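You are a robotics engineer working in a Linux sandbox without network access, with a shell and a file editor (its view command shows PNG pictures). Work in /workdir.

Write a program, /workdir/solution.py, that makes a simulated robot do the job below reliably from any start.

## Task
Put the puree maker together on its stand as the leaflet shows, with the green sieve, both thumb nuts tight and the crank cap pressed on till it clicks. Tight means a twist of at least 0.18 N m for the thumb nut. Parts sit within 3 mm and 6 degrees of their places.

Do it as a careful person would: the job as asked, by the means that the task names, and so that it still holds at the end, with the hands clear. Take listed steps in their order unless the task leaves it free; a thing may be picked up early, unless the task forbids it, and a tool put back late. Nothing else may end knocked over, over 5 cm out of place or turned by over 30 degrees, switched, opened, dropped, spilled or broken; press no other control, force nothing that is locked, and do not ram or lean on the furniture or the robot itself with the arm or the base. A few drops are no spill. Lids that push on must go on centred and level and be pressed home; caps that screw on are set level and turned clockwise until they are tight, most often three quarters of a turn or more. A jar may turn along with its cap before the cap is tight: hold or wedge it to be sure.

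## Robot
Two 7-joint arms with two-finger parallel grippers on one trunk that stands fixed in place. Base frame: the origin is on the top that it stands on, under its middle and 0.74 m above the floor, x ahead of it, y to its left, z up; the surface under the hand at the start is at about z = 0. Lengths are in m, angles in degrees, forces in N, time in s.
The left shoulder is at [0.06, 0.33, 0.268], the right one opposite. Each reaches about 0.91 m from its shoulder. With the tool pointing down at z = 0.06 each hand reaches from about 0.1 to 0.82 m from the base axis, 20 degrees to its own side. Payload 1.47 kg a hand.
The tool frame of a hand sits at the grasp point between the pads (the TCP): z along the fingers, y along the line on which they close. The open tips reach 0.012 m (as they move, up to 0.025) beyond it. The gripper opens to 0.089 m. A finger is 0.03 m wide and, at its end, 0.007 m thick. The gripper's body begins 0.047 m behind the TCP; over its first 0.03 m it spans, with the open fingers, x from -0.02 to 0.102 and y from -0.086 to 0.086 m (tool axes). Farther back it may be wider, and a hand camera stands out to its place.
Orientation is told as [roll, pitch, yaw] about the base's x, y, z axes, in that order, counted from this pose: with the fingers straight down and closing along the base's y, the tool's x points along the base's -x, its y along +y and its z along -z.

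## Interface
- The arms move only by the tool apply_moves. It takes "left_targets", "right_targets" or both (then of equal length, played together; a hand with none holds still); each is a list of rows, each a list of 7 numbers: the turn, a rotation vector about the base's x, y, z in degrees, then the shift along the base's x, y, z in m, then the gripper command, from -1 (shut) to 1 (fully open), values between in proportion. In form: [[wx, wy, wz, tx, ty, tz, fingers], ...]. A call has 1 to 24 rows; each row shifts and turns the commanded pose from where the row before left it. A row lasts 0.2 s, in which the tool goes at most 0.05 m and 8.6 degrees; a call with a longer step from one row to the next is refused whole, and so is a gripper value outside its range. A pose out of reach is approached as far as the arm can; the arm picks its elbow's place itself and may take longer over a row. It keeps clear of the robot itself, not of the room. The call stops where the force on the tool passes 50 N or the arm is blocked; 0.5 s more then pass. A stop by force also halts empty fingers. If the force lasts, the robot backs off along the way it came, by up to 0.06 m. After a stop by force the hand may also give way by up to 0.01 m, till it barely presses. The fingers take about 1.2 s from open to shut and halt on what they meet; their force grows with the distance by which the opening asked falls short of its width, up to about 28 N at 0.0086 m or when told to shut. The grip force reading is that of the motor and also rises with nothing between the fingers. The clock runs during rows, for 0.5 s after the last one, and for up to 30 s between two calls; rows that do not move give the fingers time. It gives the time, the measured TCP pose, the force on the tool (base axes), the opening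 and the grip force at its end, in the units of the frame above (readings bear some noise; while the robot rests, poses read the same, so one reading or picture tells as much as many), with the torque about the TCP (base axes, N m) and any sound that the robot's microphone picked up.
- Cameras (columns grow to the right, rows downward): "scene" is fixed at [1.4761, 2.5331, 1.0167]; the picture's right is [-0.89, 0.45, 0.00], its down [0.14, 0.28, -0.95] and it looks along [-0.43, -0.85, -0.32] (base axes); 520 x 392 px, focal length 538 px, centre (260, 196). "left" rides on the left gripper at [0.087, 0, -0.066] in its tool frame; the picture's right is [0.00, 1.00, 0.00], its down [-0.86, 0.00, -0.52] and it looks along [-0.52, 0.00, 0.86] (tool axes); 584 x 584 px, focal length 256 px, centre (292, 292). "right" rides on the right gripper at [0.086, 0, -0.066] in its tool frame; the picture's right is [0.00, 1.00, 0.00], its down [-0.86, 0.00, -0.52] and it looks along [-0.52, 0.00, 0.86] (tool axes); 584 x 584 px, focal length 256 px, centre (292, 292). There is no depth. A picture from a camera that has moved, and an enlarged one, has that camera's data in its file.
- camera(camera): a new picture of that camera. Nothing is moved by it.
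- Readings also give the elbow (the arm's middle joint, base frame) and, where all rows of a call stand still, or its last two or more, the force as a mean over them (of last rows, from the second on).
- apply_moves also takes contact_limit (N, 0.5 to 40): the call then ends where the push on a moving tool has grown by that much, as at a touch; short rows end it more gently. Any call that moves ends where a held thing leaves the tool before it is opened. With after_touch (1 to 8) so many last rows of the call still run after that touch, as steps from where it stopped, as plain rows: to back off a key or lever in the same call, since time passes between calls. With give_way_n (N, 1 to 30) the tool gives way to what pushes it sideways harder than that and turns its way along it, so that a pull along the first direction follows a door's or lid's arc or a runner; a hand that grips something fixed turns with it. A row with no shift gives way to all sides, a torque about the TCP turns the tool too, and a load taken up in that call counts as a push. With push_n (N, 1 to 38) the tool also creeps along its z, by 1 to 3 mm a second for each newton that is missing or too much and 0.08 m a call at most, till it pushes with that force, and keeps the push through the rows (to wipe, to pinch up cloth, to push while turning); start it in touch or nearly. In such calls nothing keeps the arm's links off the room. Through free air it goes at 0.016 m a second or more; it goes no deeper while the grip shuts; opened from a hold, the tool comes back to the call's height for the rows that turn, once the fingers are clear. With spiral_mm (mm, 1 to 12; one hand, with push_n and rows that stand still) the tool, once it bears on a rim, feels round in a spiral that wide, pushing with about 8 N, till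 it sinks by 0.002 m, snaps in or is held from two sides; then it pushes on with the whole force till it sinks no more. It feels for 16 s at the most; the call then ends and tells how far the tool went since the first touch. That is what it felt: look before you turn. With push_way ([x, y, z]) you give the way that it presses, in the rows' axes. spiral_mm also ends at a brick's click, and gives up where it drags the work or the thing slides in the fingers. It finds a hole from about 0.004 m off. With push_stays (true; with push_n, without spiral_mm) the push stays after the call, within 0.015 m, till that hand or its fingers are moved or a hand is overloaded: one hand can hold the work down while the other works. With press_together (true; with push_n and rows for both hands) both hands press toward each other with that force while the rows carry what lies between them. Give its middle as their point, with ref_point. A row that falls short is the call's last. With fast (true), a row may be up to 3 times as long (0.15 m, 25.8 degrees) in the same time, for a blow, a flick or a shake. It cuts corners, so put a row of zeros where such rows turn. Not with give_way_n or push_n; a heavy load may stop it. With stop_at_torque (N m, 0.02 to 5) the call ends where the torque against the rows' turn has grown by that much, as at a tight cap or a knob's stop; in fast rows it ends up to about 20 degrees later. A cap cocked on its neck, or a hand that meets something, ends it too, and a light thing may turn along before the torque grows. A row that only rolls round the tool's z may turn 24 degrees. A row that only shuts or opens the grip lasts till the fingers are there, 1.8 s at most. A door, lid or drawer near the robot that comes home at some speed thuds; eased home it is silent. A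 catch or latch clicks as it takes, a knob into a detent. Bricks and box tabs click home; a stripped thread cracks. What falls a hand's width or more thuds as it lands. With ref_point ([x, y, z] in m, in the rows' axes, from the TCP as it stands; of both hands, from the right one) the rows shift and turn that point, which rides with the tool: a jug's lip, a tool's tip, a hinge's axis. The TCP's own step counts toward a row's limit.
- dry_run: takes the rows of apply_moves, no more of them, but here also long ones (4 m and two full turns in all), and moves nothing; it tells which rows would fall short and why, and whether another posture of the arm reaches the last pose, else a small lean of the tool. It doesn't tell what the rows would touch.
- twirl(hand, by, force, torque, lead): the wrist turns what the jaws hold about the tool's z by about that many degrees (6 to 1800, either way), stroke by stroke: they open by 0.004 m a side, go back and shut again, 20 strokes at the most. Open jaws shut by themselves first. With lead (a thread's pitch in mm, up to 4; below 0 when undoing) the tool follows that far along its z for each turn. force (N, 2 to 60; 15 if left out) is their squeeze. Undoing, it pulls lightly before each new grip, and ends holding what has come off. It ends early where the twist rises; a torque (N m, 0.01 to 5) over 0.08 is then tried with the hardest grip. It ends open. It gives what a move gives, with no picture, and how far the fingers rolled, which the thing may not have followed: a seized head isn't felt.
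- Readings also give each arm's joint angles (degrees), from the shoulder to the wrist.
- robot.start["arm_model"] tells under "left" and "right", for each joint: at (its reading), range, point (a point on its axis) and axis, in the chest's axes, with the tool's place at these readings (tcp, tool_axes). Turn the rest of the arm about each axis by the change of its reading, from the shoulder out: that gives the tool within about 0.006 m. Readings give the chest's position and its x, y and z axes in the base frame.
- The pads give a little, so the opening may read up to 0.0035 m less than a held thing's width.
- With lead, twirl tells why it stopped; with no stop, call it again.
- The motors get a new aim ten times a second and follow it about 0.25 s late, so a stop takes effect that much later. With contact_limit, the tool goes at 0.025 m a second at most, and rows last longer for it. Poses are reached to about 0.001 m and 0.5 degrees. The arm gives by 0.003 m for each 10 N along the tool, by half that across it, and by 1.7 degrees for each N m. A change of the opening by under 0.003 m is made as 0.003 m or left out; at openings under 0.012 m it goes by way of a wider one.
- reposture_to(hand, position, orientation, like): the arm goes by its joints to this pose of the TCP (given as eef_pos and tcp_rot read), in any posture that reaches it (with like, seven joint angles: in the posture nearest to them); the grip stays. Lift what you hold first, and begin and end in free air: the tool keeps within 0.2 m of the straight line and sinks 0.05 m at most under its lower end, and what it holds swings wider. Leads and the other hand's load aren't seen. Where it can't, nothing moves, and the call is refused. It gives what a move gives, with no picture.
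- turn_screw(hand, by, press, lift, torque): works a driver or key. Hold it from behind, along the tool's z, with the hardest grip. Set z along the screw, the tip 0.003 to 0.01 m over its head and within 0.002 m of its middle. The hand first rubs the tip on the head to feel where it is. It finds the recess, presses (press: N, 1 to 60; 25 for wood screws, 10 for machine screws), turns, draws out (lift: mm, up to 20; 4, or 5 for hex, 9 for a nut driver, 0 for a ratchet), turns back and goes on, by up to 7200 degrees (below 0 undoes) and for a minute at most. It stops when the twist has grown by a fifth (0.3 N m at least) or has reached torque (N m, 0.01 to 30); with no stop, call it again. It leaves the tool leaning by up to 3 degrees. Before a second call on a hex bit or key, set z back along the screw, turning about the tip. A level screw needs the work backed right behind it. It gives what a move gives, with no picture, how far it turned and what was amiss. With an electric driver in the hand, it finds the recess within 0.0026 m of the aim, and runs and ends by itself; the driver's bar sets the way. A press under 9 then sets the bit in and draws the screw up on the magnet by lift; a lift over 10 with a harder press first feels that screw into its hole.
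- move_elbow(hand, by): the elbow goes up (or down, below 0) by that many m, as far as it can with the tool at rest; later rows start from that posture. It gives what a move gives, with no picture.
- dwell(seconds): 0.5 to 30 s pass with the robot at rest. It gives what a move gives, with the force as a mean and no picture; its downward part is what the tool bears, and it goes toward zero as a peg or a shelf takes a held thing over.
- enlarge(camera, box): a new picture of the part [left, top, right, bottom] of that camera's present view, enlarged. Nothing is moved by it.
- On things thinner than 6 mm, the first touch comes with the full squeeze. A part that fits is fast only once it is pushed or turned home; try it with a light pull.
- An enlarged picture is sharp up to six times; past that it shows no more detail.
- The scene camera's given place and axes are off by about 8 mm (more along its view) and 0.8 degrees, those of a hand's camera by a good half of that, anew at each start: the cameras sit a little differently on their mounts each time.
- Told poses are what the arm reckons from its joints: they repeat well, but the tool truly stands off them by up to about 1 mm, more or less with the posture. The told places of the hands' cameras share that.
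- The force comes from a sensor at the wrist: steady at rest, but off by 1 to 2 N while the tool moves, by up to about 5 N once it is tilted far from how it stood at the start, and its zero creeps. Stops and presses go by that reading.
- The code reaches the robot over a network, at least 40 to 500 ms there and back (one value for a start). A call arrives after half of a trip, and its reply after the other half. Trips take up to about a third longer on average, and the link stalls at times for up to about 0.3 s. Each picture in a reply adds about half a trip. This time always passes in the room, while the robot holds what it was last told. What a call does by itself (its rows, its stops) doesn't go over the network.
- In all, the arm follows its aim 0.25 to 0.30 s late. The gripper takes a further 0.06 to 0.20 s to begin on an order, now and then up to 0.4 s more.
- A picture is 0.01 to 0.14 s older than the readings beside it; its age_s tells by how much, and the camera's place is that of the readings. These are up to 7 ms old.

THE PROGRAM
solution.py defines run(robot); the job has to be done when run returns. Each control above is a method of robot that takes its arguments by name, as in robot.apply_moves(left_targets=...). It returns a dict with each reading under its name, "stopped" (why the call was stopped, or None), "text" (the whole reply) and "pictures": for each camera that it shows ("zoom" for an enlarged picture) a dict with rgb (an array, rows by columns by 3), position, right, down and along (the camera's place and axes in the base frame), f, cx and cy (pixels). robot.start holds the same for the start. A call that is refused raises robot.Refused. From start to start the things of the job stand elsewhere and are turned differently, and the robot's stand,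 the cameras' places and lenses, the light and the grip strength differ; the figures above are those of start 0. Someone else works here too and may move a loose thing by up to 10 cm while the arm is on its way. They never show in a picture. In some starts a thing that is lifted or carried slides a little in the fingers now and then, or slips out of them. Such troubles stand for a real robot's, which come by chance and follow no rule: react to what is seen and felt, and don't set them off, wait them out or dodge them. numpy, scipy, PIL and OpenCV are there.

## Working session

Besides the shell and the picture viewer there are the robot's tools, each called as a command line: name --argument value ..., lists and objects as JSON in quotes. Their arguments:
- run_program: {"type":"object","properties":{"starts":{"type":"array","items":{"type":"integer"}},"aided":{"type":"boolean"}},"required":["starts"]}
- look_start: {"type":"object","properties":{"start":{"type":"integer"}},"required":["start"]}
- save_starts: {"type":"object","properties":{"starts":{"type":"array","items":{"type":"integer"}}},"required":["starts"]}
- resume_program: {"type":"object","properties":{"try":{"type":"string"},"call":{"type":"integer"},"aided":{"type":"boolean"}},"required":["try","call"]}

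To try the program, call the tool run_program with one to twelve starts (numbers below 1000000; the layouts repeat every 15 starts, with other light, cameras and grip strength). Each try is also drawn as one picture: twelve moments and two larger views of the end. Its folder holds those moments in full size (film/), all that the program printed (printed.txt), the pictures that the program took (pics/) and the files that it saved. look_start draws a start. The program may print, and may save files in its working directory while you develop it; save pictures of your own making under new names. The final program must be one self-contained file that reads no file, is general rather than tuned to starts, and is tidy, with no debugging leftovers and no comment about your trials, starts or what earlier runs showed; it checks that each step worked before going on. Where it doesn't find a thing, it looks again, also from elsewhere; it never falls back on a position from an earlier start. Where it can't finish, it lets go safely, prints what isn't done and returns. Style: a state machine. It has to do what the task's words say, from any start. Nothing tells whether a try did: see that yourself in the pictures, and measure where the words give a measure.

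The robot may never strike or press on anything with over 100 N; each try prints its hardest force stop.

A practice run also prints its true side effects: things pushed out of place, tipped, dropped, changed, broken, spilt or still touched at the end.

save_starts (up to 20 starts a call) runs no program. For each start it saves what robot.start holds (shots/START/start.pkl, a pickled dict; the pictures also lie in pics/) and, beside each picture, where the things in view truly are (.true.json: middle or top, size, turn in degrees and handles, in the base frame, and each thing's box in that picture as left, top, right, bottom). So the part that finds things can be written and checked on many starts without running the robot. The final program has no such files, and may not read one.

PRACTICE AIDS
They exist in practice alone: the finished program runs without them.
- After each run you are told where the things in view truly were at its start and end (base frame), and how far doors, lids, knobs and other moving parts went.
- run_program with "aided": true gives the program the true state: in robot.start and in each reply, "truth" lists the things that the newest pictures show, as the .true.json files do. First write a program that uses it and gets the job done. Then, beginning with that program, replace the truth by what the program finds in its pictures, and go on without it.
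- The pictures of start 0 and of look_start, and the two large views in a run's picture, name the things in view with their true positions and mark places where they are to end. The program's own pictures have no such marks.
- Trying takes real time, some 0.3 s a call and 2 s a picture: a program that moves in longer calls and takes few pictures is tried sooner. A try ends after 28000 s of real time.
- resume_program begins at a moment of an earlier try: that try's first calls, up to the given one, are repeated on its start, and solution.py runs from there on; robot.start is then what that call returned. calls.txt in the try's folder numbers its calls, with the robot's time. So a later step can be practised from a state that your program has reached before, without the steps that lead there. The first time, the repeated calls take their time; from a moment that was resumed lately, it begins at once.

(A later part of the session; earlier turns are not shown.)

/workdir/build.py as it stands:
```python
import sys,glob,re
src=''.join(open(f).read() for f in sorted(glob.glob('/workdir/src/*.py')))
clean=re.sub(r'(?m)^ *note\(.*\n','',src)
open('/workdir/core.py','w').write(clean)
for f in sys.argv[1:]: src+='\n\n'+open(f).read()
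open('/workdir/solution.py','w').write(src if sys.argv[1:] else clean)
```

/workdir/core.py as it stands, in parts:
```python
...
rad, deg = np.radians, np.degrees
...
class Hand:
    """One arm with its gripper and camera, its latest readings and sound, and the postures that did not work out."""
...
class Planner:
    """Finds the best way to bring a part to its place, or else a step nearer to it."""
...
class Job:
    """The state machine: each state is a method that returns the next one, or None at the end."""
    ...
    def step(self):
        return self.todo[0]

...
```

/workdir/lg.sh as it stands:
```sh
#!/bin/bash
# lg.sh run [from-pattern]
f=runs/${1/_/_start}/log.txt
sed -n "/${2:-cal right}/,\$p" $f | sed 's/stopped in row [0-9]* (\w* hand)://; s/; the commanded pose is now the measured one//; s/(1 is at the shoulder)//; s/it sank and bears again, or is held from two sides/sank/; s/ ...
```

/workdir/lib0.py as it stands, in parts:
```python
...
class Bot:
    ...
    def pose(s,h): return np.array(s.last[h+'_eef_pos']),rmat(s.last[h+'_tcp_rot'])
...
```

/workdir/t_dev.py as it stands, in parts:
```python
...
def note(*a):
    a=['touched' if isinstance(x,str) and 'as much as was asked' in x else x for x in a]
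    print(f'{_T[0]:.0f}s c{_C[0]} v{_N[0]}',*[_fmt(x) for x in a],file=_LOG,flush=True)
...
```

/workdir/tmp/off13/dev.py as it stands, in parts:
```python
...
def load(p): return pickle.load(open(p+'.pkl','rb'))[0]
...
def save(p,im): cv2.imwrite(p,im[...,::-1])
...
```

```bash
cd /workdir && ls runs/046_start276/pics | grep json | sed -n 30,70p | tr '\n' ' '; echo; for f in $(ls runs/046_start276/pics/*.json | sed -n 38,56p); do echo $(basename $f) $(python3 -c "import json,sys; d=json.load(open('$f')); print(d['position'], d['along'])"); done; awk '$2>=380 && $2<420' runs/046_start276/calls.txt | cut -c1-100 | tr '\n' ';'; cat src/b_kin.py; ./lg.sh 047_276 "PADDLE\|SIEVE" | head -40
```

```text
112_zoom.json 119_left.json 124_zoom.json 127_zoom.json 131_zoom.json 134_zoom.json 140_zoom.json 144_zoom.json 161_left.json 165_zoom.json 168_zoom.json 172_zoom.json 175_zoom.json 180_zoom.json 200_right.json 224_right.json 305_right.json 309_zoom.json 313_zoom.json 316_zoom.json 319_zoom.json 324_zoom.json 330_right.json 334_zoom.json 337_zoom.json 340_zoom.json 345_zoom.json 350_zoom.json 355_right.json 362_zoom.json 366_zoom.json 369_zoom.json 376_zoom.json 387_zoom.json 392_right.json 396_zoom.json 399_zoom.json 402_zoom.json 405_zoom.json 416_zoom.json 421_right.json 
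161_left.json [0.0915, -0.165, 0.4259] [-0.501, 0.1367, -0.8546]
165_zoom.json [0.0879, -0.1634, 0.1858] [-0.4989, 0.1309, -0.8568]
168_zoom.json [0.0877, -0.1644, 0.0962] [-0.4989, 0.1328, -0.8565]
172_zoom.json [0.0873, -0.1638, 0.1258] [-0.4983, 0.1328, -0.8568]
175_zoom.json [0.345, -0.1124, 0.2665] [-0.2607, -0.4476, -0.8553]
180_zoom.json [0.3454, -0.1117, 0.2271] [-0.2607, -0.453, -0.8525]
200_right.json [0.5902, -0.0877, 0.4056] [-0.5475, -0.4323, -0.7165]
224_right.json [0.5053, -0.0403, 0.4059] [-0.0795, -0.6926, -0.7169]
305_right.json [0.4918, -0.159, 0.4557] [-0.0718, -0.105, -0.9919]
309_zoom.json [0.4959, -0.1591, 0.2442] [-0.079, -0.0946, -0.9923]
313_zoom.json [0.5155, -0.1272, 0.1612] [-0.072, -0.1028, -0.9921]
316_zoom.json [0.5157, -0.1282, 0.1913] [-0.0722, -0.103, -0.9921]
319_zoom.json [0.2778, -0.1506, 0.2911] [0.0603, -0.1061, -0.9925]
324_zoom.json [0.2849, -0.1695, 0.2901] [0.0759, -0.113, -0.9907]
330_right.json [0.4074, -0.4081, 0.426] [-0.5033, -0.124, -0.8552]
334_zoom.json [0.4075, -0.4058, 0.1832] [-0.503, -0.1165, -0.8564]
337_zoom.json [0.4071, -0.4047, 0.0928] [-0.5033, -0.1212, -0.8556]
340_zoom.json [0.4067, -0.4054, 0.1233] [-0.5039, -0.1207, -0.8553]
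345_zoom.json [0.2616, -0.1486, 0.2825] [0.3681, -0.3672, -0.8543]
233 380.2 s dry_run;234 381.7 s dry_run;235 382.4 s dry_run;236 385.6 s reposture_to;237 387.5 s reposture_to;238 388.5 s apply_moves;239 388.9 s camera;240 389.8 s dry_run;241 390.4 s dry_run;242 392.5 s apply_moves;243 392.9 s enlarge;244 397.1 s apply_moves;245 398.5 s apply_moves;246 398.8 s enlarge;247 400.7 s apply_moves;248 402.0 s apply_moves;249 402.3 s enlarge;250 403.3 s dry_run;251 407.2 s apply_moves;252 407.5 s enlarge;253 409.3 s apply_moves;254 411.6 s apply_moves;255 413.5 s apply_moves;256 414.7 s apply_moves;257 415.1 s enlarge;258 415.6 s dry_run;259 417.5 s apply_moves;

# ---------------------------------------------------------------- kinematics

HAND_CORNERS = np.array([(0, 0.05, 0.025), (0, -0.05, 0.025), (0.103, 0, -0.053), (-0.056, 0, -0.078),
                         (0, 0.09, -0.04), (0, -0.09, -0.04)])


class Arm:
    """Forward and closed-form inverse kinematics, with all joints counted about +z or +y."""

    def __init__(self, model, chest):
        points, axes = np.array(model["point"]), unit(np.array(model["axis"]))
        tcp, frame = np.array(model["tcp"]), np.array(model["tool_axes"]).T
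        for i, reading in enumerate(rad(model["at"])):
            back = rotmat(-reading * axes[i])
            points[i + 1:] = (points[i + 1:] - points[i]) @ back.T + points[i]
            axes[i + 1:] = axes[i + 1:] @ back.T
            tcp, frame = back @ (tcp - points[i]) + points[i], back @ frame
        self.sign = np.sign(axes.sum(1))
        self.low, self.high = np.sort(rad(model["range"]) * self.sign[:, None]).T
        self.shoulder = points[0] + chest
        self.upper, self.fore, self.hand = (
            link * (1, 0, 1) for link in (points[3] - points[0], points[4] - points[3], tcp - points[4]))
        self.flange = np.round(frame)

    def forward(self, q):
        """Elbow, wrist and TCP positions and the tool's rotation."""
        q = np.asarray(q)
        m = turn(2, q[..., 0]) @ turn(1, q[..., 1]) @ turn(2, q[..., 2])
        elbow = self.shoulder + m @ self.upper
        m = m @ turn(1, q[..., 3])
        wrist = elbow + m @ self.fore
        m = m @ turn(2, q[..., 4]) @ turn(1, q[..., 5])
        return elbow, wrist, wrist + m @ self.hand, m @ turn(2, q[..., 6]) @ self.flange

    def tool(self, q):
        return Pose(*self.forward(q)[2:])

    def lowest(self, q):
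        """The height of the lowest point of wrist and hand, over all the given postures."""
        _, wrist, tcp, frame = self.forward(q)
        hand = tcp[..., 2, None] + frame[..., 2, :] @ HAND_CORNERS.T
        return min(hand.min(), wrist[..., 2].min() - 0.06)

    def limbs(self, q):
        """Spheres (x, y, z, radius) along the arm, from its foot to the gripper's body."""
        elbow, wrist, tcp, frame = self.forward(q)
        joints = [self.shoulder * (1, 1, 0), self.shoulder, elbow, wrist, tcp - 0.25 * frame[:, 2],
                  tcp - 0.11 * frame[:, 2]]
        return np.concatenate([np.c_[np.linspace(a, b, n), np.full(n, r)] for a, b, n, r in zip(
            joints, joints[1:], (7, 7, 8, 2, 4), (0.065, 0.065, 0.055, 0.05, 0.05))])

    def postures(self, pose):
        """The joint angles that reach a pose, sampled over the last joint's range."""
        q7 = rad(np.arange(-170, 171, 5.0))
        m6 = pose.R @ self.flange.T @ turn(2, -q7)
        wrist, hinge = pose.p - self.shoulder - m6 @ self.hand, m6[..., 1]
        a, b = norm(self.upper), norm(self.fore)
        bend = (norm(wrist) ** 2 - a * a - b * b) / (2 * a * b)
        q4 = (np.arccos(bend.clip(-1, 1)) + np.arctan2(self.upper[0], self.upper[2])
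              - np.arctan2(self.fore[0], self.fore[2]))
        elbow = turn(1, q4)
        line, forearm = unit(self.upper + elbow @ self.fore), elbow[..., 2]
        along = (line * forearm).sum(1)
        across = forearm - along[:, None] * line
        local = np.stack([line, unit(across), np.cross(line, unit(across))], -2)
        wrist = unit(wrist)
        lean = (wrist * hinge).sum(1)
        side = hinge - lean[:, None] * wrist
        swivel = -along * lean / np.maximum(norm(across) * norm(side), 1e-9)
        possible = (abs(bend) < 1) & (abs(swivel) < 1)
        rest = np.sqrt((1 - swivel ** 2).clip(0))[:, None] * np.cross(wrist, unit(side))
        found = []
        for branch in (1, -1):
            out = swivel[:, None] * unit(side) + branch * rest
            m3 = np.stack([wrist, out, np.cross(wrist, out)], -1) @ local
            n = np.swapaxes(m3 @ elbow, 1, 2) @ m6
            q5, q6 = np.arctan2(-n[:, 0, 1], n[:, 1, 1]), np.arctan2(-n[:, 2, 0], n[:, 2, 2])
            for s in (1, -1):
                q = np.c_[np.arctan2(s * m3[:, 1, 2], s * m3[:, 0, 2]), s * np.arccos(m3[:, 2, 2].clip(-1, 1)),
                          np.arctan2(s * m3[:, 2, 1], -s * m3[:, 2, 0]), q4, q5, q6, q7]
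                found.append(q[possible & ((q > self.low) & (q < self.high)).all(1)])
        return np.concatenate(found)

    def strain(self, q):
        """A cost that grows near the joints' ends, with a stretched arm and with the elbow's swivel."""
        room = np.minimum(q - self.low, self.high - q)
        near_end = (np.maximum(0, 1 - room / rad([25, 35, 25, 14, 12, 15, 35])) ** 2).sum(-1)
        stretched = np.maximum(0, 1 - (q[..., 3] - rad(22)) / rad(35)) ** 2
        swivel = np.sin(q[..., 4]) ** 2 + 0.3 * q[..., 2] ** 2
        return 4 * near_end + 4 * stretched + swivel
293s c151 v39 GREEN SIEVE right cost 6.0  13 [126 -20 -15 173 -22 39 -20] [37 -15 -2 154 -7 54 -20] ()
298s c155 v40   hover [1.6 2.1] -0.0000 0.89
304s c158 v41   down [0.92 0.81] 0.0000 0.83
308s c161 v42   held 0.0127 0.98 [-0.07 2.1 -0.59] [0.33 0.13 -0.26] 2
315s c163 v42   carried True 0.03 [29 -12 -26 -8 -10 18 9]
315s c164 v43   held 0.0127 0.98 [0.04 0.10 -0.00] [-0.08 0.05 0.03] 2
318s c166 v43   touch [0.98 -1.5 8.0] [1.7 -1.6 0.40]
337s c167 v43    * apply_moves  {'the right': [0.0011, -0.0029, -0.0015]}
338s c168 v43   SPIRAL [1.6 -4.0 -0.32] [-0.10 0.80 1.00]
341s c171 v44   check [2.4 0.46 1.1] [-0.14 0.49 -0.0000] 0.65
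357s c179 v45 PADDLE left cost 0.30  0 [-52 48 5 75 -5 58 -115] [-65 25 0 100 0 55 -80] ()
362s c183 v46   hover [-1.2 -0.24] 0.36 0.53
367s c186 v47   down [-0.37 -0.18] 0.19 0.54
371s c189 v48   held 0.0119 0.68 [-0.58 0.05 0.22] [-0.17 -0.90 -0.43] 16
376s c191 v48   carried True 0.03 [4 -5 -4 -6 2 11 -1]
376s c192 v49   held 0.0119 0.67 [0.23 -0.17 -0.07] [0.12 0.11 0.35] 16
381s c194 v49   touch [0.12 -0.49 0.88] [0.00 -0.10 0.60]
384s c197 v50   check [0.68 -0.72 -0.59] [0.12 -0.46 -0.22] 0.44
399s c204 v51 BRIDGE BAR right cost 0.54  0 [-23 -8 2 167 1 21 -35] [26 -30 -1 159 0 51 -110] ()
404s c208 v52   hover [-0.09 -3.0] 0.03 0.81
409s c211 v53   down [0.01 -0.76] -0.10 0.75
413s c214 v54   held 0.0159 0.68 [-0.05 2.1 -0.04] [-0.02 -0.27 -0.08] 32
422s c217 v54   carried True 0.0300 [-2 -7 1 -8 1 15 -1]
422s c218 v55   held 0.0159 0.74 [-0.16 0.10 -0.29] [0.02 0.31 -0.07] 2
427s c220 v55   touch [1.5 0.37 2.6] [3.7 -0.10 -1.1]
433s c221 v55    * apply_moves  sank {'the right': [0.0016, -0.0007, -0.0002]}
434s c222 v55   SPIRAL [3.6 0.17 1.3] [-0.30 0.20 0.90]
437s c225 v56   check [-0.37 -1.5 1.5] [0.01 0.41 -0.11] 0.59
443s c230 v57 FIRST THUMB NUT right cost 0.48  0 [-4 13 5 139 -2 28 -95] [51 -36 -3 161 -2 55 -100] ()
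448s c234 v58   hover [2.5 -1.2] -6.6 0.80
454s c237 v59   down [1.0 -0.89] -0.10 0.81
457s c240 v60   held 0.0267 0.97 [-1.0 2.4 0.06] [-0.16 -0.13 -0.14] 4
466s c243 v60   carried True 0.03 [-9 -5 9 -5 6 10 -5]
466s c244 v61   held 0.0267 0.63 [0.02 0.12 -0.05] [0.05 -0.37 -1.6] 22
470s c246 v61   touch [0.51 -0.26 10.3] [0.60 0.30 0.90]
475s c247 v61    * apply_moves  sank {'the right': [0.0016, 0.0015, -0.0095]}
476s c248 v61   SPIRAL [2.6 1.3 0.65] [0.30 0.30 0.70]
543s c249 v61    * twirl  {'fingers rolled': 1210.0, 'strokes': 7}
543s c249 v61   twirl [0.65 -0.01 4.3] 173.2 0.0413 [0.20 0.10 0.00]
606s c250 v61    * twirl  {'fingers rolled': 900.0, 'strokes': 6}
```

```bash
cd /workdir && cat > solution.py <<'EOF'
def run(robot):
    print({k: v for k, v in robot.start.items() if k not in ("pictures", "arm_model", "text", "truth")})
EOF
```

```text
(no output)
```

resume_program --try "046_start276" --call 215

```text
start 276: the program ran to its end; ended at 317 s after 0 calls; force stops 0; side effects: none; picture: runs/048_start276/film.png
truly, at the start (base frame, m): puree bowl middle [0.395, -0.084, 0.026], turned -130.0 degrees; puree hopper middle [0.238, 0.05, 0.025], turned 146.0 degrees; puree paddle middle [0.49, -0.166, 0.044], turned -110.0 degrees; bridge bar middle [0.354, -0.421, 0.008], turned 13.0 degrees; puree crank middle [0.627, -0.266, 0.02], turned -166.0 degrees; thumb nut middle [0.195, -0.234, 0.009], turned -29.0 degrees; thumb nut middle [0.483, -0.327, 0.009], turned 166.0 degrees; crank cap middle [0.52, -0.466, 0.01], turned -74.0 degrees; leaflet middle [0.535, 0.082, 0.133], turned -39.0 degrees
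truly, at the end (base frame, m): puree bowl middle [0.302, -0.188, 0.038], turned -147.0 degrees; puree hopper middle [0.301, -0.188, 0.093], turned 135.0 degrees; fine sieve middle [0.004, -0.141, 0.009], turned 23.0 degrees; puree paddle middle [0.49, -0.166, 0.044], turned -110.0 degrees; bridge bar middle [0.354, -0.421, 0.008], turned 13.0 degrees; puree crank middle [0.627, -0.266, 0.02], turned -166.0 degrees; thumb nut middle [0.46, -0.26, 0.009], turned -13.0 degrees; thumb nut middle [0.483, -0.327, 0.009], turned 166.0 degrees; crank cap middle [0.52, -0.466, 0.01], turned -74.0 degrees; leaflet middle [0.535, 0.082, 0.133], turned -39.0 degrees
{'stopped': None, 't': 316.4, 'left_eef_pos': [0.2071, -0.1091, 0.4216], 'left_tcp_rot': [0.0, 0.0, -46.7], 'left_contact_force': [-0.1, -0.2, -0.2], 'left_ft_torque': [0.02, -0.01, 0.01], 'left_width': 0.0308, 'left_finger_force': 0.1, 'left_joint angles': [26.9, 0.0, 44.5, 85.0, 0.0, 95.0, -155.2], 'left_elbow': [0.077, 0.28, 0.561], 'right_eef_pos': [0.4948, -0.1402, 0.3609], 'right_tcp_rot': [-0.3, -13.1, -96.3], 'right_contact_force': [-0.1, 0.2, 0.3], 'right_ft_torque': [-0.02, -0.01, 0.01], 'right_width': 0.0289, 'right_finger_force': 0.0, 'right_joint angles': [5.9, 6.9, 25.4, 86.9, -13.1, 95.1, -52.5], 'right_elbow': [0.1389, -0.299, 0.5531], 'chest position': [0.0001, 0.0001, 0.2681], 'chest axes': [[1.0, 0.0, 0.0], [0.0, 1.0, 0.0], [0.0, 0.0, 1.0]]}
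```

View /workdir/runs/048_start276/film.png

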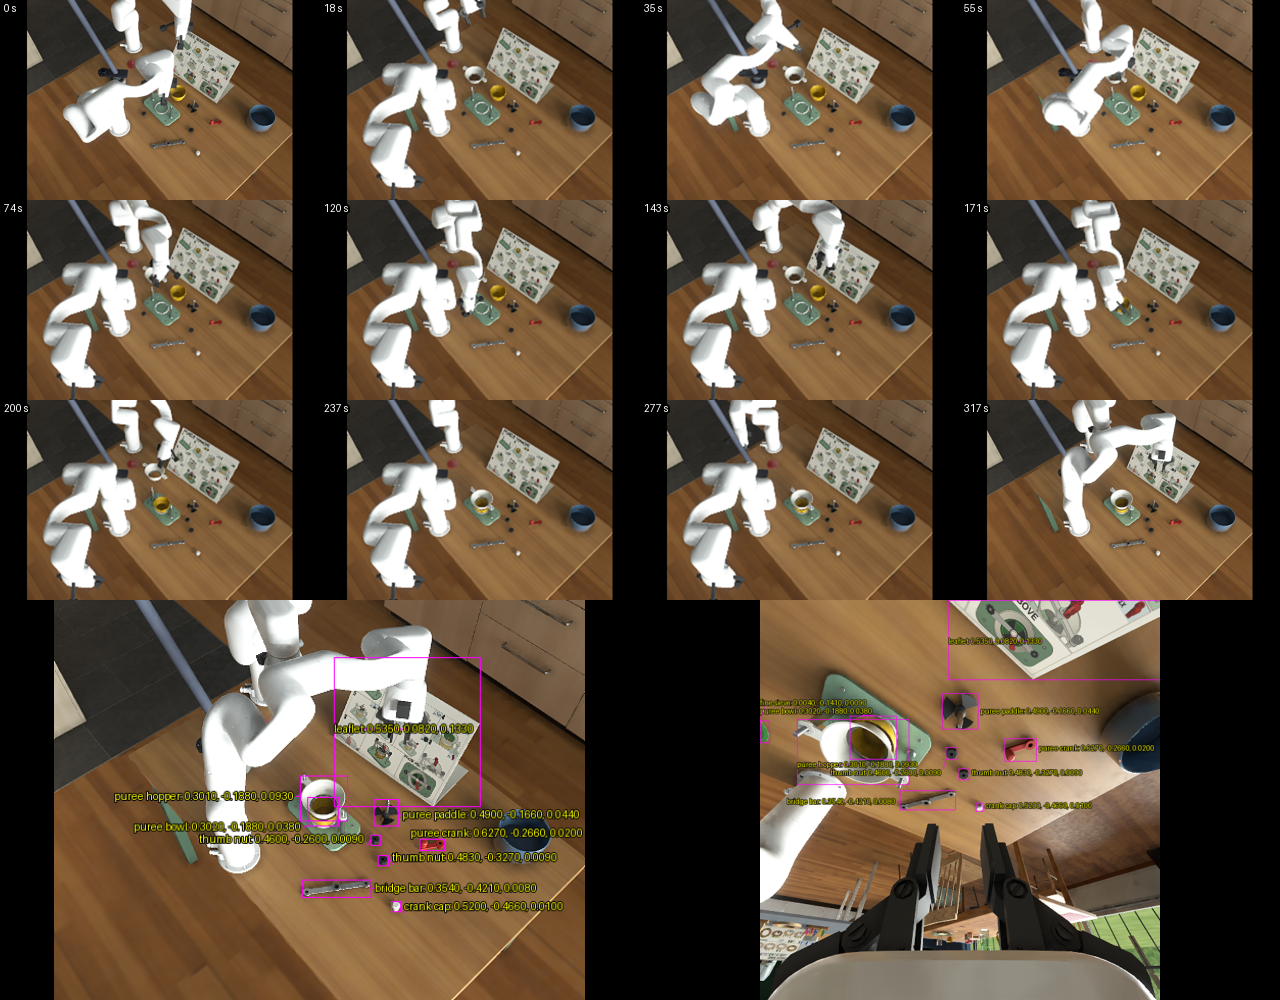

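```bash
cd /workdir && cat runs/048_start276/calls.txt | awk '$1>118' | tr '\n' ';'; echo; cat runs/046_start276/printed.txt; awk '$1>118 && $1<152' runs/046_start276/calls.txt | tr '\n' ';'
```

```text
119 226.0 s dry_run;120 228.0 s apply_moves;121 228.3 s dry_run;122 230.0 s reposture_to;123 232.1 s reposture_to;124 233.9 s reposture_to;125 236.7 s reposture_to;126 240.1 s reposture_to;127 245.9 s reposture_to;128 246.2 s dry_run;129 247.3 s reposture_to;130 248.6 s apply_moves;131 249.0 s camera;132 249.6 s dry_run;133 250.2 s dry_run;134 252.6 s apply_moves;135 252.9 s enlarge;136 257.1 s apply_moves;137 258.4 s apply_moves;138 258.8 s enlarge;139 260.6 s apply_moves;140 261.9 s apply_moves;141 262.2 s enlarge;142 263.0 s dry_run;143 268.3 s apply_moves;144 268.7 s enlarge;145 270.5 s apply_moves;146 272.4 s apply_moves;147 274.1 s apply_moves;148 275.4 s apply_moves;149 275.8 s enlarge;150 277.0 s dry_run;151 278.9 s apply_moves;152 279.2 s dry_run;153 279.6 s dry_run;154 279.9 s dry_run;155 280.2 s dry_run;156 280.5 s dry_run;157 283.4 s reposture_to;158 283.7 s dry_run;159 288.6 s apply_moves;160 290.7 s apply_moves;161 291.0 s camera;162 291.8 s dry_run;163 292.3 s dry_run;164 292.6 s dry_run;165 293.0 s dry_run;166 293.3 s dry_run;167 293.6 s dry_run;168 293.9 s dry_run;169 294.3 s dry_run;170 294.6 s dry_run;171 294.9 s dry_run;172 295.3 s dry_run;173 295.6 s dry_run;174 295.9 s dry_run;175 296.3 s dry_run;176 296.7 s dry_run;177 297.0 s dry_run;178 297.3 s dry_run;179 297.6 s dry_run;180 298.0 s dry_run;181 298.3 s dry_run;182 300.8 s apply_moves;183 301.9 s apply_moves;184 302.2 s camera;185 303.0 s dry_run;186 303.6 s dry_run;187 304.0 s dry_run;188 304.4 s dry_run;189 304.7 s dry_run;190 305.0 s dry_run;191 305.4 s dry_run;192 305.8 s dry_run;193 306.1 s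 dry_run;194 306.4 s dry_run;195 306.8 s dry_run;196 307.1 s dry_run;197 307.4 s dry_run;198 307.7 s dry_run;199 308.0 s dry_run;200 308.6 s dry_run;201 308.9 s dry_run;202 309.2 s dry_run;203 309.6 s dry_run;204 309.9 s dry_run;205 310.2 s dry_run;206 310.6 s dry_run;207 310.9 s dry_run;208 311.2 s dry_run;209 311.6 s dry_run;210 311.9 s dry_run;211 312.2 s dry_run;212 312.6 s dry_run;213 313.0 s dry_run;214 313.3 s dry_run;215 316.4 s reposture_to;
The puree maker is assembled.
119 226.0 s dry_run;120 228.0 s apply_moves;121 228.7 s dry_run;122 230.3 s reposture_to;123 233.2 s reposture_to;124 235.1 s reposture_to;125 237.8 s reposture_to;126 242.0 s reposture_to;127 246.6 s reposture_to;128 247.3 s dry_run;129 253.9 s reposture_to;130 255.2 s apply_moves;131 255.5 s camera;132 256.1 s dry_run;133 256.7 s dry_run;134 259.0 s apply_moves;135 259.4 s enlarge;136 263.6 s apply_moves;137 264.9 s apply_moves;138 265.2 s enlarge;139 267.1 s apply_moves;140 268.4 s apply_moves;141 268.7 s enlarge;142 269.4 s dry_run;143 274.8 s apply_moves;144 275.1 s enlarge;145 277.1 s apply_moves;146 279.4 s apply_moves;147 280.9 s apply_moves;148 282.2 s apply_moves;149 282.6 s enlarge;150 283.8 s dry_run;151 285.7 s apply_moves;
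```

```bash
cd /workdir && python3 - <<'EOF'
from PIL import Image
d='runs/046_start276/'
fs=['film/07_283s.png','film/08_350s.png','film/09_554s.png','pics/161_left.png','pics/224_right.png','pics/305_right.png']
M=Image.new('RGB',(1500,900))
for k,f in enumerate(fs):
    im=Image.open(d+f); im.thumbnail((500,500)); M.paste(im,(500*(k%3),400*(k//3)))
M.save('tmp/a.png')
EOF
./lg.sh 047_276 "early" | sed -n 1,45p | cut -c1-200
```

```text
79s c44 v14 missing () early (second thumb nut)
111s c49 v15 SECOND THUMB NUT left cost 6.4 aside 13 [-56 35 -18 107 -4 35 -105] [-65 14 -12 135 3 45 -5] ()
117s c53 v16   hover [-1.2 -0.66] -3.9 0.96
123s c56 v17   down [-0.00 0.03] -1.5 0.88
126s c59 v18   held 0.0267 0.88 [-0.33 -0.01 0.18] [0.28 -0.39 1.8] 4
135s c62 v18   carried True 0.0300 [9 -4 -9 -1 0 5 -2]
135s c63 v19   held 0.0267 0.88 [-0.09 -0.06 0.09] [0.11 -0.22 0.48] 4
139s c65 v19   touch [0.47 0.09 0.24] [-0.10 0.80 0.20]
149s c73 v21 BOWL left cost 0.14  0 [-69 31 12 104 2 50 -30] [-78 37 7 92 5 56 -30] ()
153s c77 v22   hover [-0.14 -0.51] 0.00 0.56
159s c80 v23   down [-0.70 0.90] 0.0000 0.70
162s c83 v24   held 0.0057 0.71 [0.30 1.4 -0.88] [0.59 -0.18 -0.22] 32
167s c85 v24   carried True 0.03 [12 -3 -15 -2 9 6 -5]
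167s c86 v25   held 0.0057 0.89 [-0.21 -0.23 0.11] [0.11 0.04 -0.09] 2
172s c88 v25   touch [0.17 -0.42 0.28] [-1.1 0.40 0.40]
172s c89 v26   held 0.0057 0.46 [1.9 1.2 -1.7] [0.14 -0.82 -0.27] 32
176s c92 v27   check [0.60 -1.4 0.60] [0.01 0.21 -0.0000] 0.78
176s c92 v27 early again ()
185s c97 v28 HOPPER left cost 1.6  0 [-68 1 36 149 -41 47 50] [-19 35 -36 98 -10 58 15] ()
190s c101 v29   hover [-0.00 0.71] -0.22 0.74
195s c104 v30   down [1.2 1.8] 6.7 0.09
203s c111 v31 HOPPER left cost 1.6  0 [-67 1 35 150 -40 47 50] [-19 35 -36 98 -10 58 15] (MOVED hopper)
218s c118 v32 HOPPER right cost 1.1  0 [76 3 -1 166 13 -18 -95] [60 6 -18 128 -7 74 75] ()
222s c122 v33   hover [1.5 2.1] 0.52 0.79
228s c125 v34   down [0.51 0.49] 0.24 0.65
232s c128 v35   held 0.0041 0.63 [0.03 2.6 0.20] [-0.07 -0.30 0.52] 94
244s c131 v35   carried True 0.03 [-100 -18 97 -9 7 16 -11]
244s c132 v36   held 0.0041 0.76 [0.12 0.17 0.17] [-0.16 0.32 -0.26] 4
251s c134 v36   touch [-0.44 -1.2 2.2] [-0.70 -0.70 -0.80]
269s c135 v36    * apply_moves  {'the right': [0.0006, -0.0017, -0.0019]}
270s c136 v36   SPIRAL [0.06 -3.0 -0.72] [-3.8 3.4 1.4]
270s c137 v37   held 0.0041 0.79 [-0.29 1.4 -0.94] [-1.4 -0.26 -0.04] 4
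274s c140 v38   check [0.29 -0.92 0.90] [0.13 0.12 0.16] 0.75
278s c143 v38 REFUSED reposture_to it found no way there; nothing moved
278s c144 v38    * dry right hand would fall short: row 7, 8 (row 7: the arm would meet the robot's body; short by 0.007 m and 5.0 degrees; another posture of the arm reaches the last
278s c144 v38   BY ROWS False [-183.0 26.0 96.0 -37.0 9.0 9.0 89.0]
293s c151 v39 GREEN SIEVE right cost 6.0  13 [126 -20 -15 173 -22 39 -20] [37 -15 -2 154 -7 54 -20] ()
298s c155 v40   hover [1.6 2.1] -0.0000 0.89
304s c158 v41   down [0.92 0.81] 0.0000 0.83
308s c161 v42   held 0.0127 0.98 [-0.07 2.1 -0.59] [0.33 0.13 -0.26] 2
315s c163 v42   carried True 0.03 [29 -12 -26 -8 -10 18 9]
315s c164 v43   held 0.0127 0.98 [0.04 0.10 -0.00] [-0.08 0.05 0.03] 2
318s c166 v43   touch [0.98 -1.5 8.0] [1.7 -1.6 0.40]
337s c167 v43    * apply_moves  {'the right': [0.0011, -0.0029, -0.0015]}
338s c168 v43   SPIRAL [1.6 -4.0 -0.32] [-0.10 0.80 1.00]
```

View /workdir/tmp/a.png

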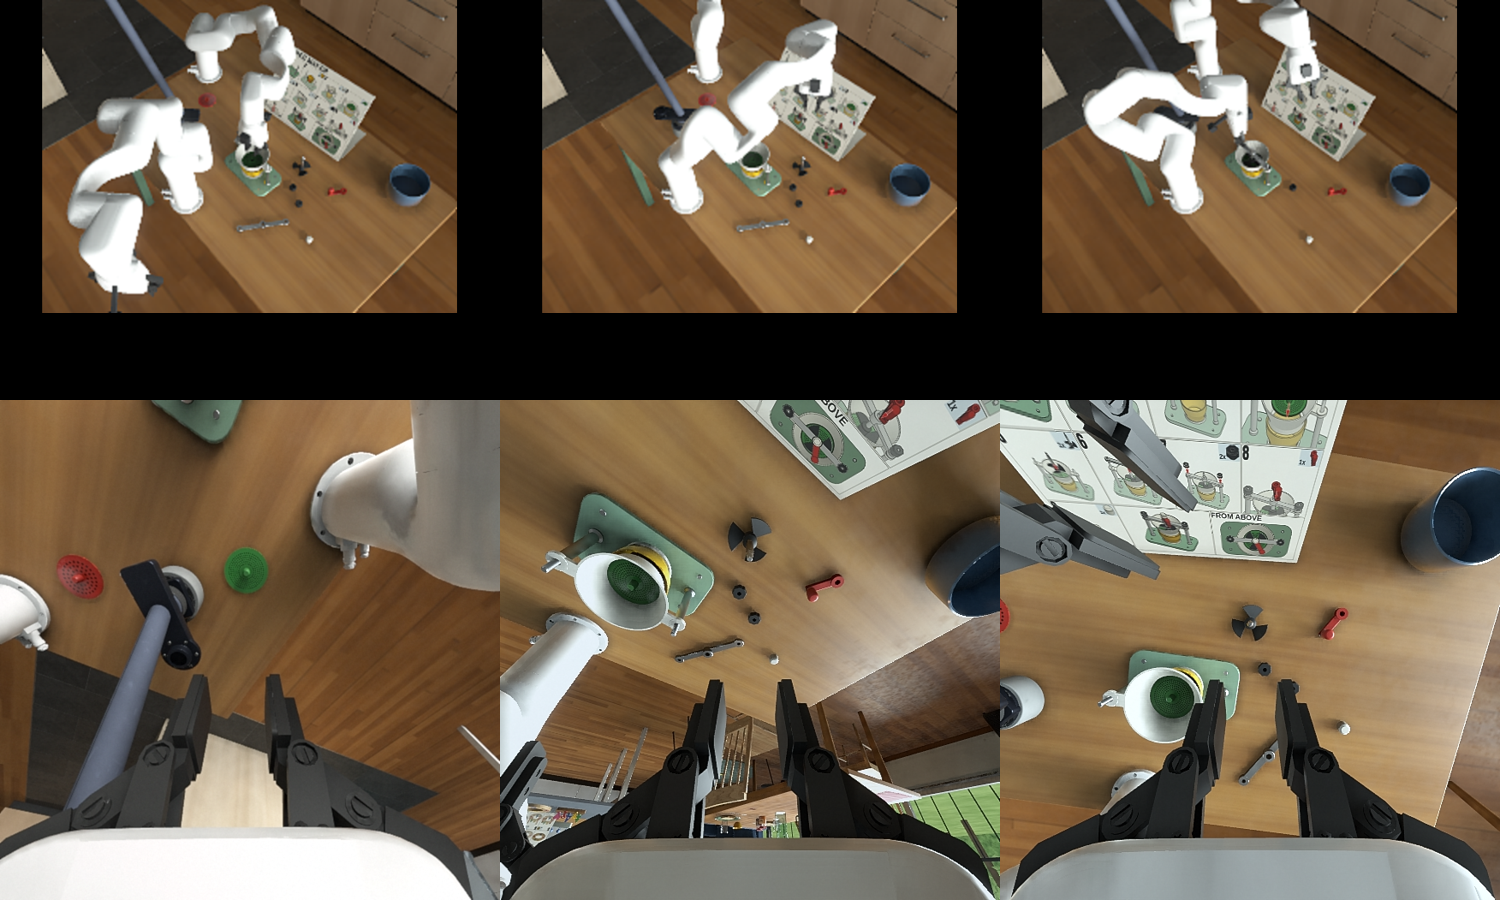

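```bash
cd /workdir && cat > t_left.py <<'EOF'
_init=Planner.__init__
def _init2(self,step,scene,hands):
    if step.name in("green sieve","hopper") and _JOB[0].tries<6 and _JOB[0].todo[0] is step: hands=hands[:1]
    _init(self,step,scene,hands)
Planner.__init__=_init2
_call=Hand.call
def _call2(self,control,**k):
    q0=self.q
    r=_call(self,control,**k)
    if control=='reposture_to' or abs(self.q-q0).max()>0.6: note('     ->',self.side,control,deg(self.q).round().astype(int),self.pose.p,'asked',(np.array(k['like'])*self.arm.sign).round().astype(int) if 'like' in k else '',self.force)
    return r
Hand.call=_call2
_rep=Hand.reposture
def _rep2(self,q):
    note('   REP',self.side,deg(self.q).round().astype(int),'to',deg(q).round().astype(int))
    r=_rep(self,q); note('   REP ->',r); return r
Hand.reposture=_rep2
_ns=Job.next_step
def _ns2(self):
    if self.step.name=='paddle' and self.step.yaws: return None
    return _ns(self)
Job.next_step=_ns2
EOF
python3 build.py t_dev.py t_left.py
```

```text
(no output)
```

run_program --starts '[276,291]'

```text
start 276: the program ran to its end; ended at 401 s after 212 calls; force stops 0; side effects: none; picture: runs/049_start276/film.png
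truly, at the start (base frame, m): puree bowl middle [0.395, -0.084, 0.026], turned -130.0 degrees; puree hopper middle [0.238, 0.05, 0.025], turned 146.0 degrees; puree paddle middle [0.49, -0.166, 0.044], turned -110.0 degrees; bridge bar middle [0.354, -0.421, 0.008], turned 13.0 degrees; puree crank middle [0.627, -0.266, 0.02], turned -166.0 degrees; thumb nut middle [0.195, -0.234, 0.009], turned -29.0 degrees; thumb nut middle [0.483, -0.327, 0.009], turned 166.0 degrees; crank cap middle [0.52, -0.466, 0.01], turned -74.0 degrees; leaflet middle [0.535, 0.082, 0.133], turned -39.0 degrees
truly, at the end (base frame, m): puree bowl middle [0.301, -0.188, 0.038], turned -146.0 degrees; puree hopper middle [0.301, -0.187, 0.093], turned 135.0 degrees; fine sieve middle [0.301, -0.186, 0.08], turned 113.0 degrees; puree paddle middle [0.3, -0.184, 0.118], turned -164.0 degrees; bridge bar middle [0.354, -0.421, 0.008], turned 13.0 degrees; puree crank middle [0.627, -0.266, 0.02], turned -166.0 degrees; thumb nut middle [0.14, -0.039, 0.009], turned -9.0 degrees; thumb nut middle [0.483, -0.327, 0.009], turned 166.0 degrees; crank cap middle [0.52, -0.466, 0.01], turned -74.0 degrees
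Not done: paddle, bridge bar, first thumb nut, second thumb nut, crank, crank cap.

start 291: the program ran to its end; ended at 468 s after 437 calls; force stops 0; side effects: none; picture: runs/049_start291/film.png
truly, at the start (base frame, m): puree bowl middle [0.395, -0.084, 0.026], turned -130.0 degrees; puree hopper middle [0.238, 0.05, 0.025], turned 146.0 degrees; fine sieve middle [0.004, -0.141, 0.009], turned 23.0 degrees; puree paddle middle [0.49, -0.166, 0.044], turned -110.0 degrees; bridge bar middle [0.354, -0.421, 0.008], turned 13.0 degrees; puree crank middle [0.627, -0.266, 0.02], turned -166.0 degrees; thumb nut middle [0.195, -0.234, 0.009], turned -29.0 degrees; thumb nut middle [0.483, -0.327, 0.009], turned 166.0 degrees; crank cap middle [0.52, -0.466, 0.01], turned -74.0 degrees; leaflet middle [0.535, 0.082, 0.133], turned -39.0 degrees
truly, at the end (base frame, m): puree bowl middle [0.301, -0.188, 0.038], turned -144.0 degrees; puree hopper middle [0.3, -0.188, 0.093], turned 135.0 degrees; fine sieve middle [0.3, -0.188, 0.08], turned 98.0 degrees; puree paddle middle [0.299, -0.186, 0.118], turned -164.0 degrees; bridge bar middle [0.354, -0.421, 0.008], turned 13.0 degrees; puree crank middle [0.627, -0.266, 0.02], turned -166.0 degrees; thumb nut middle [0.141, -0.04, 0.009], turned -130.0 degrees; thumb nut middle [0.483, -0.327, 0.009], turned 166.0 degrees; crank cap middle [0.52, -0.466, 0.01], turned -74.0 degrees
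Not done: paddle, bridge bar, first thumb nut, second thumb nut, crank, crank cap.
```

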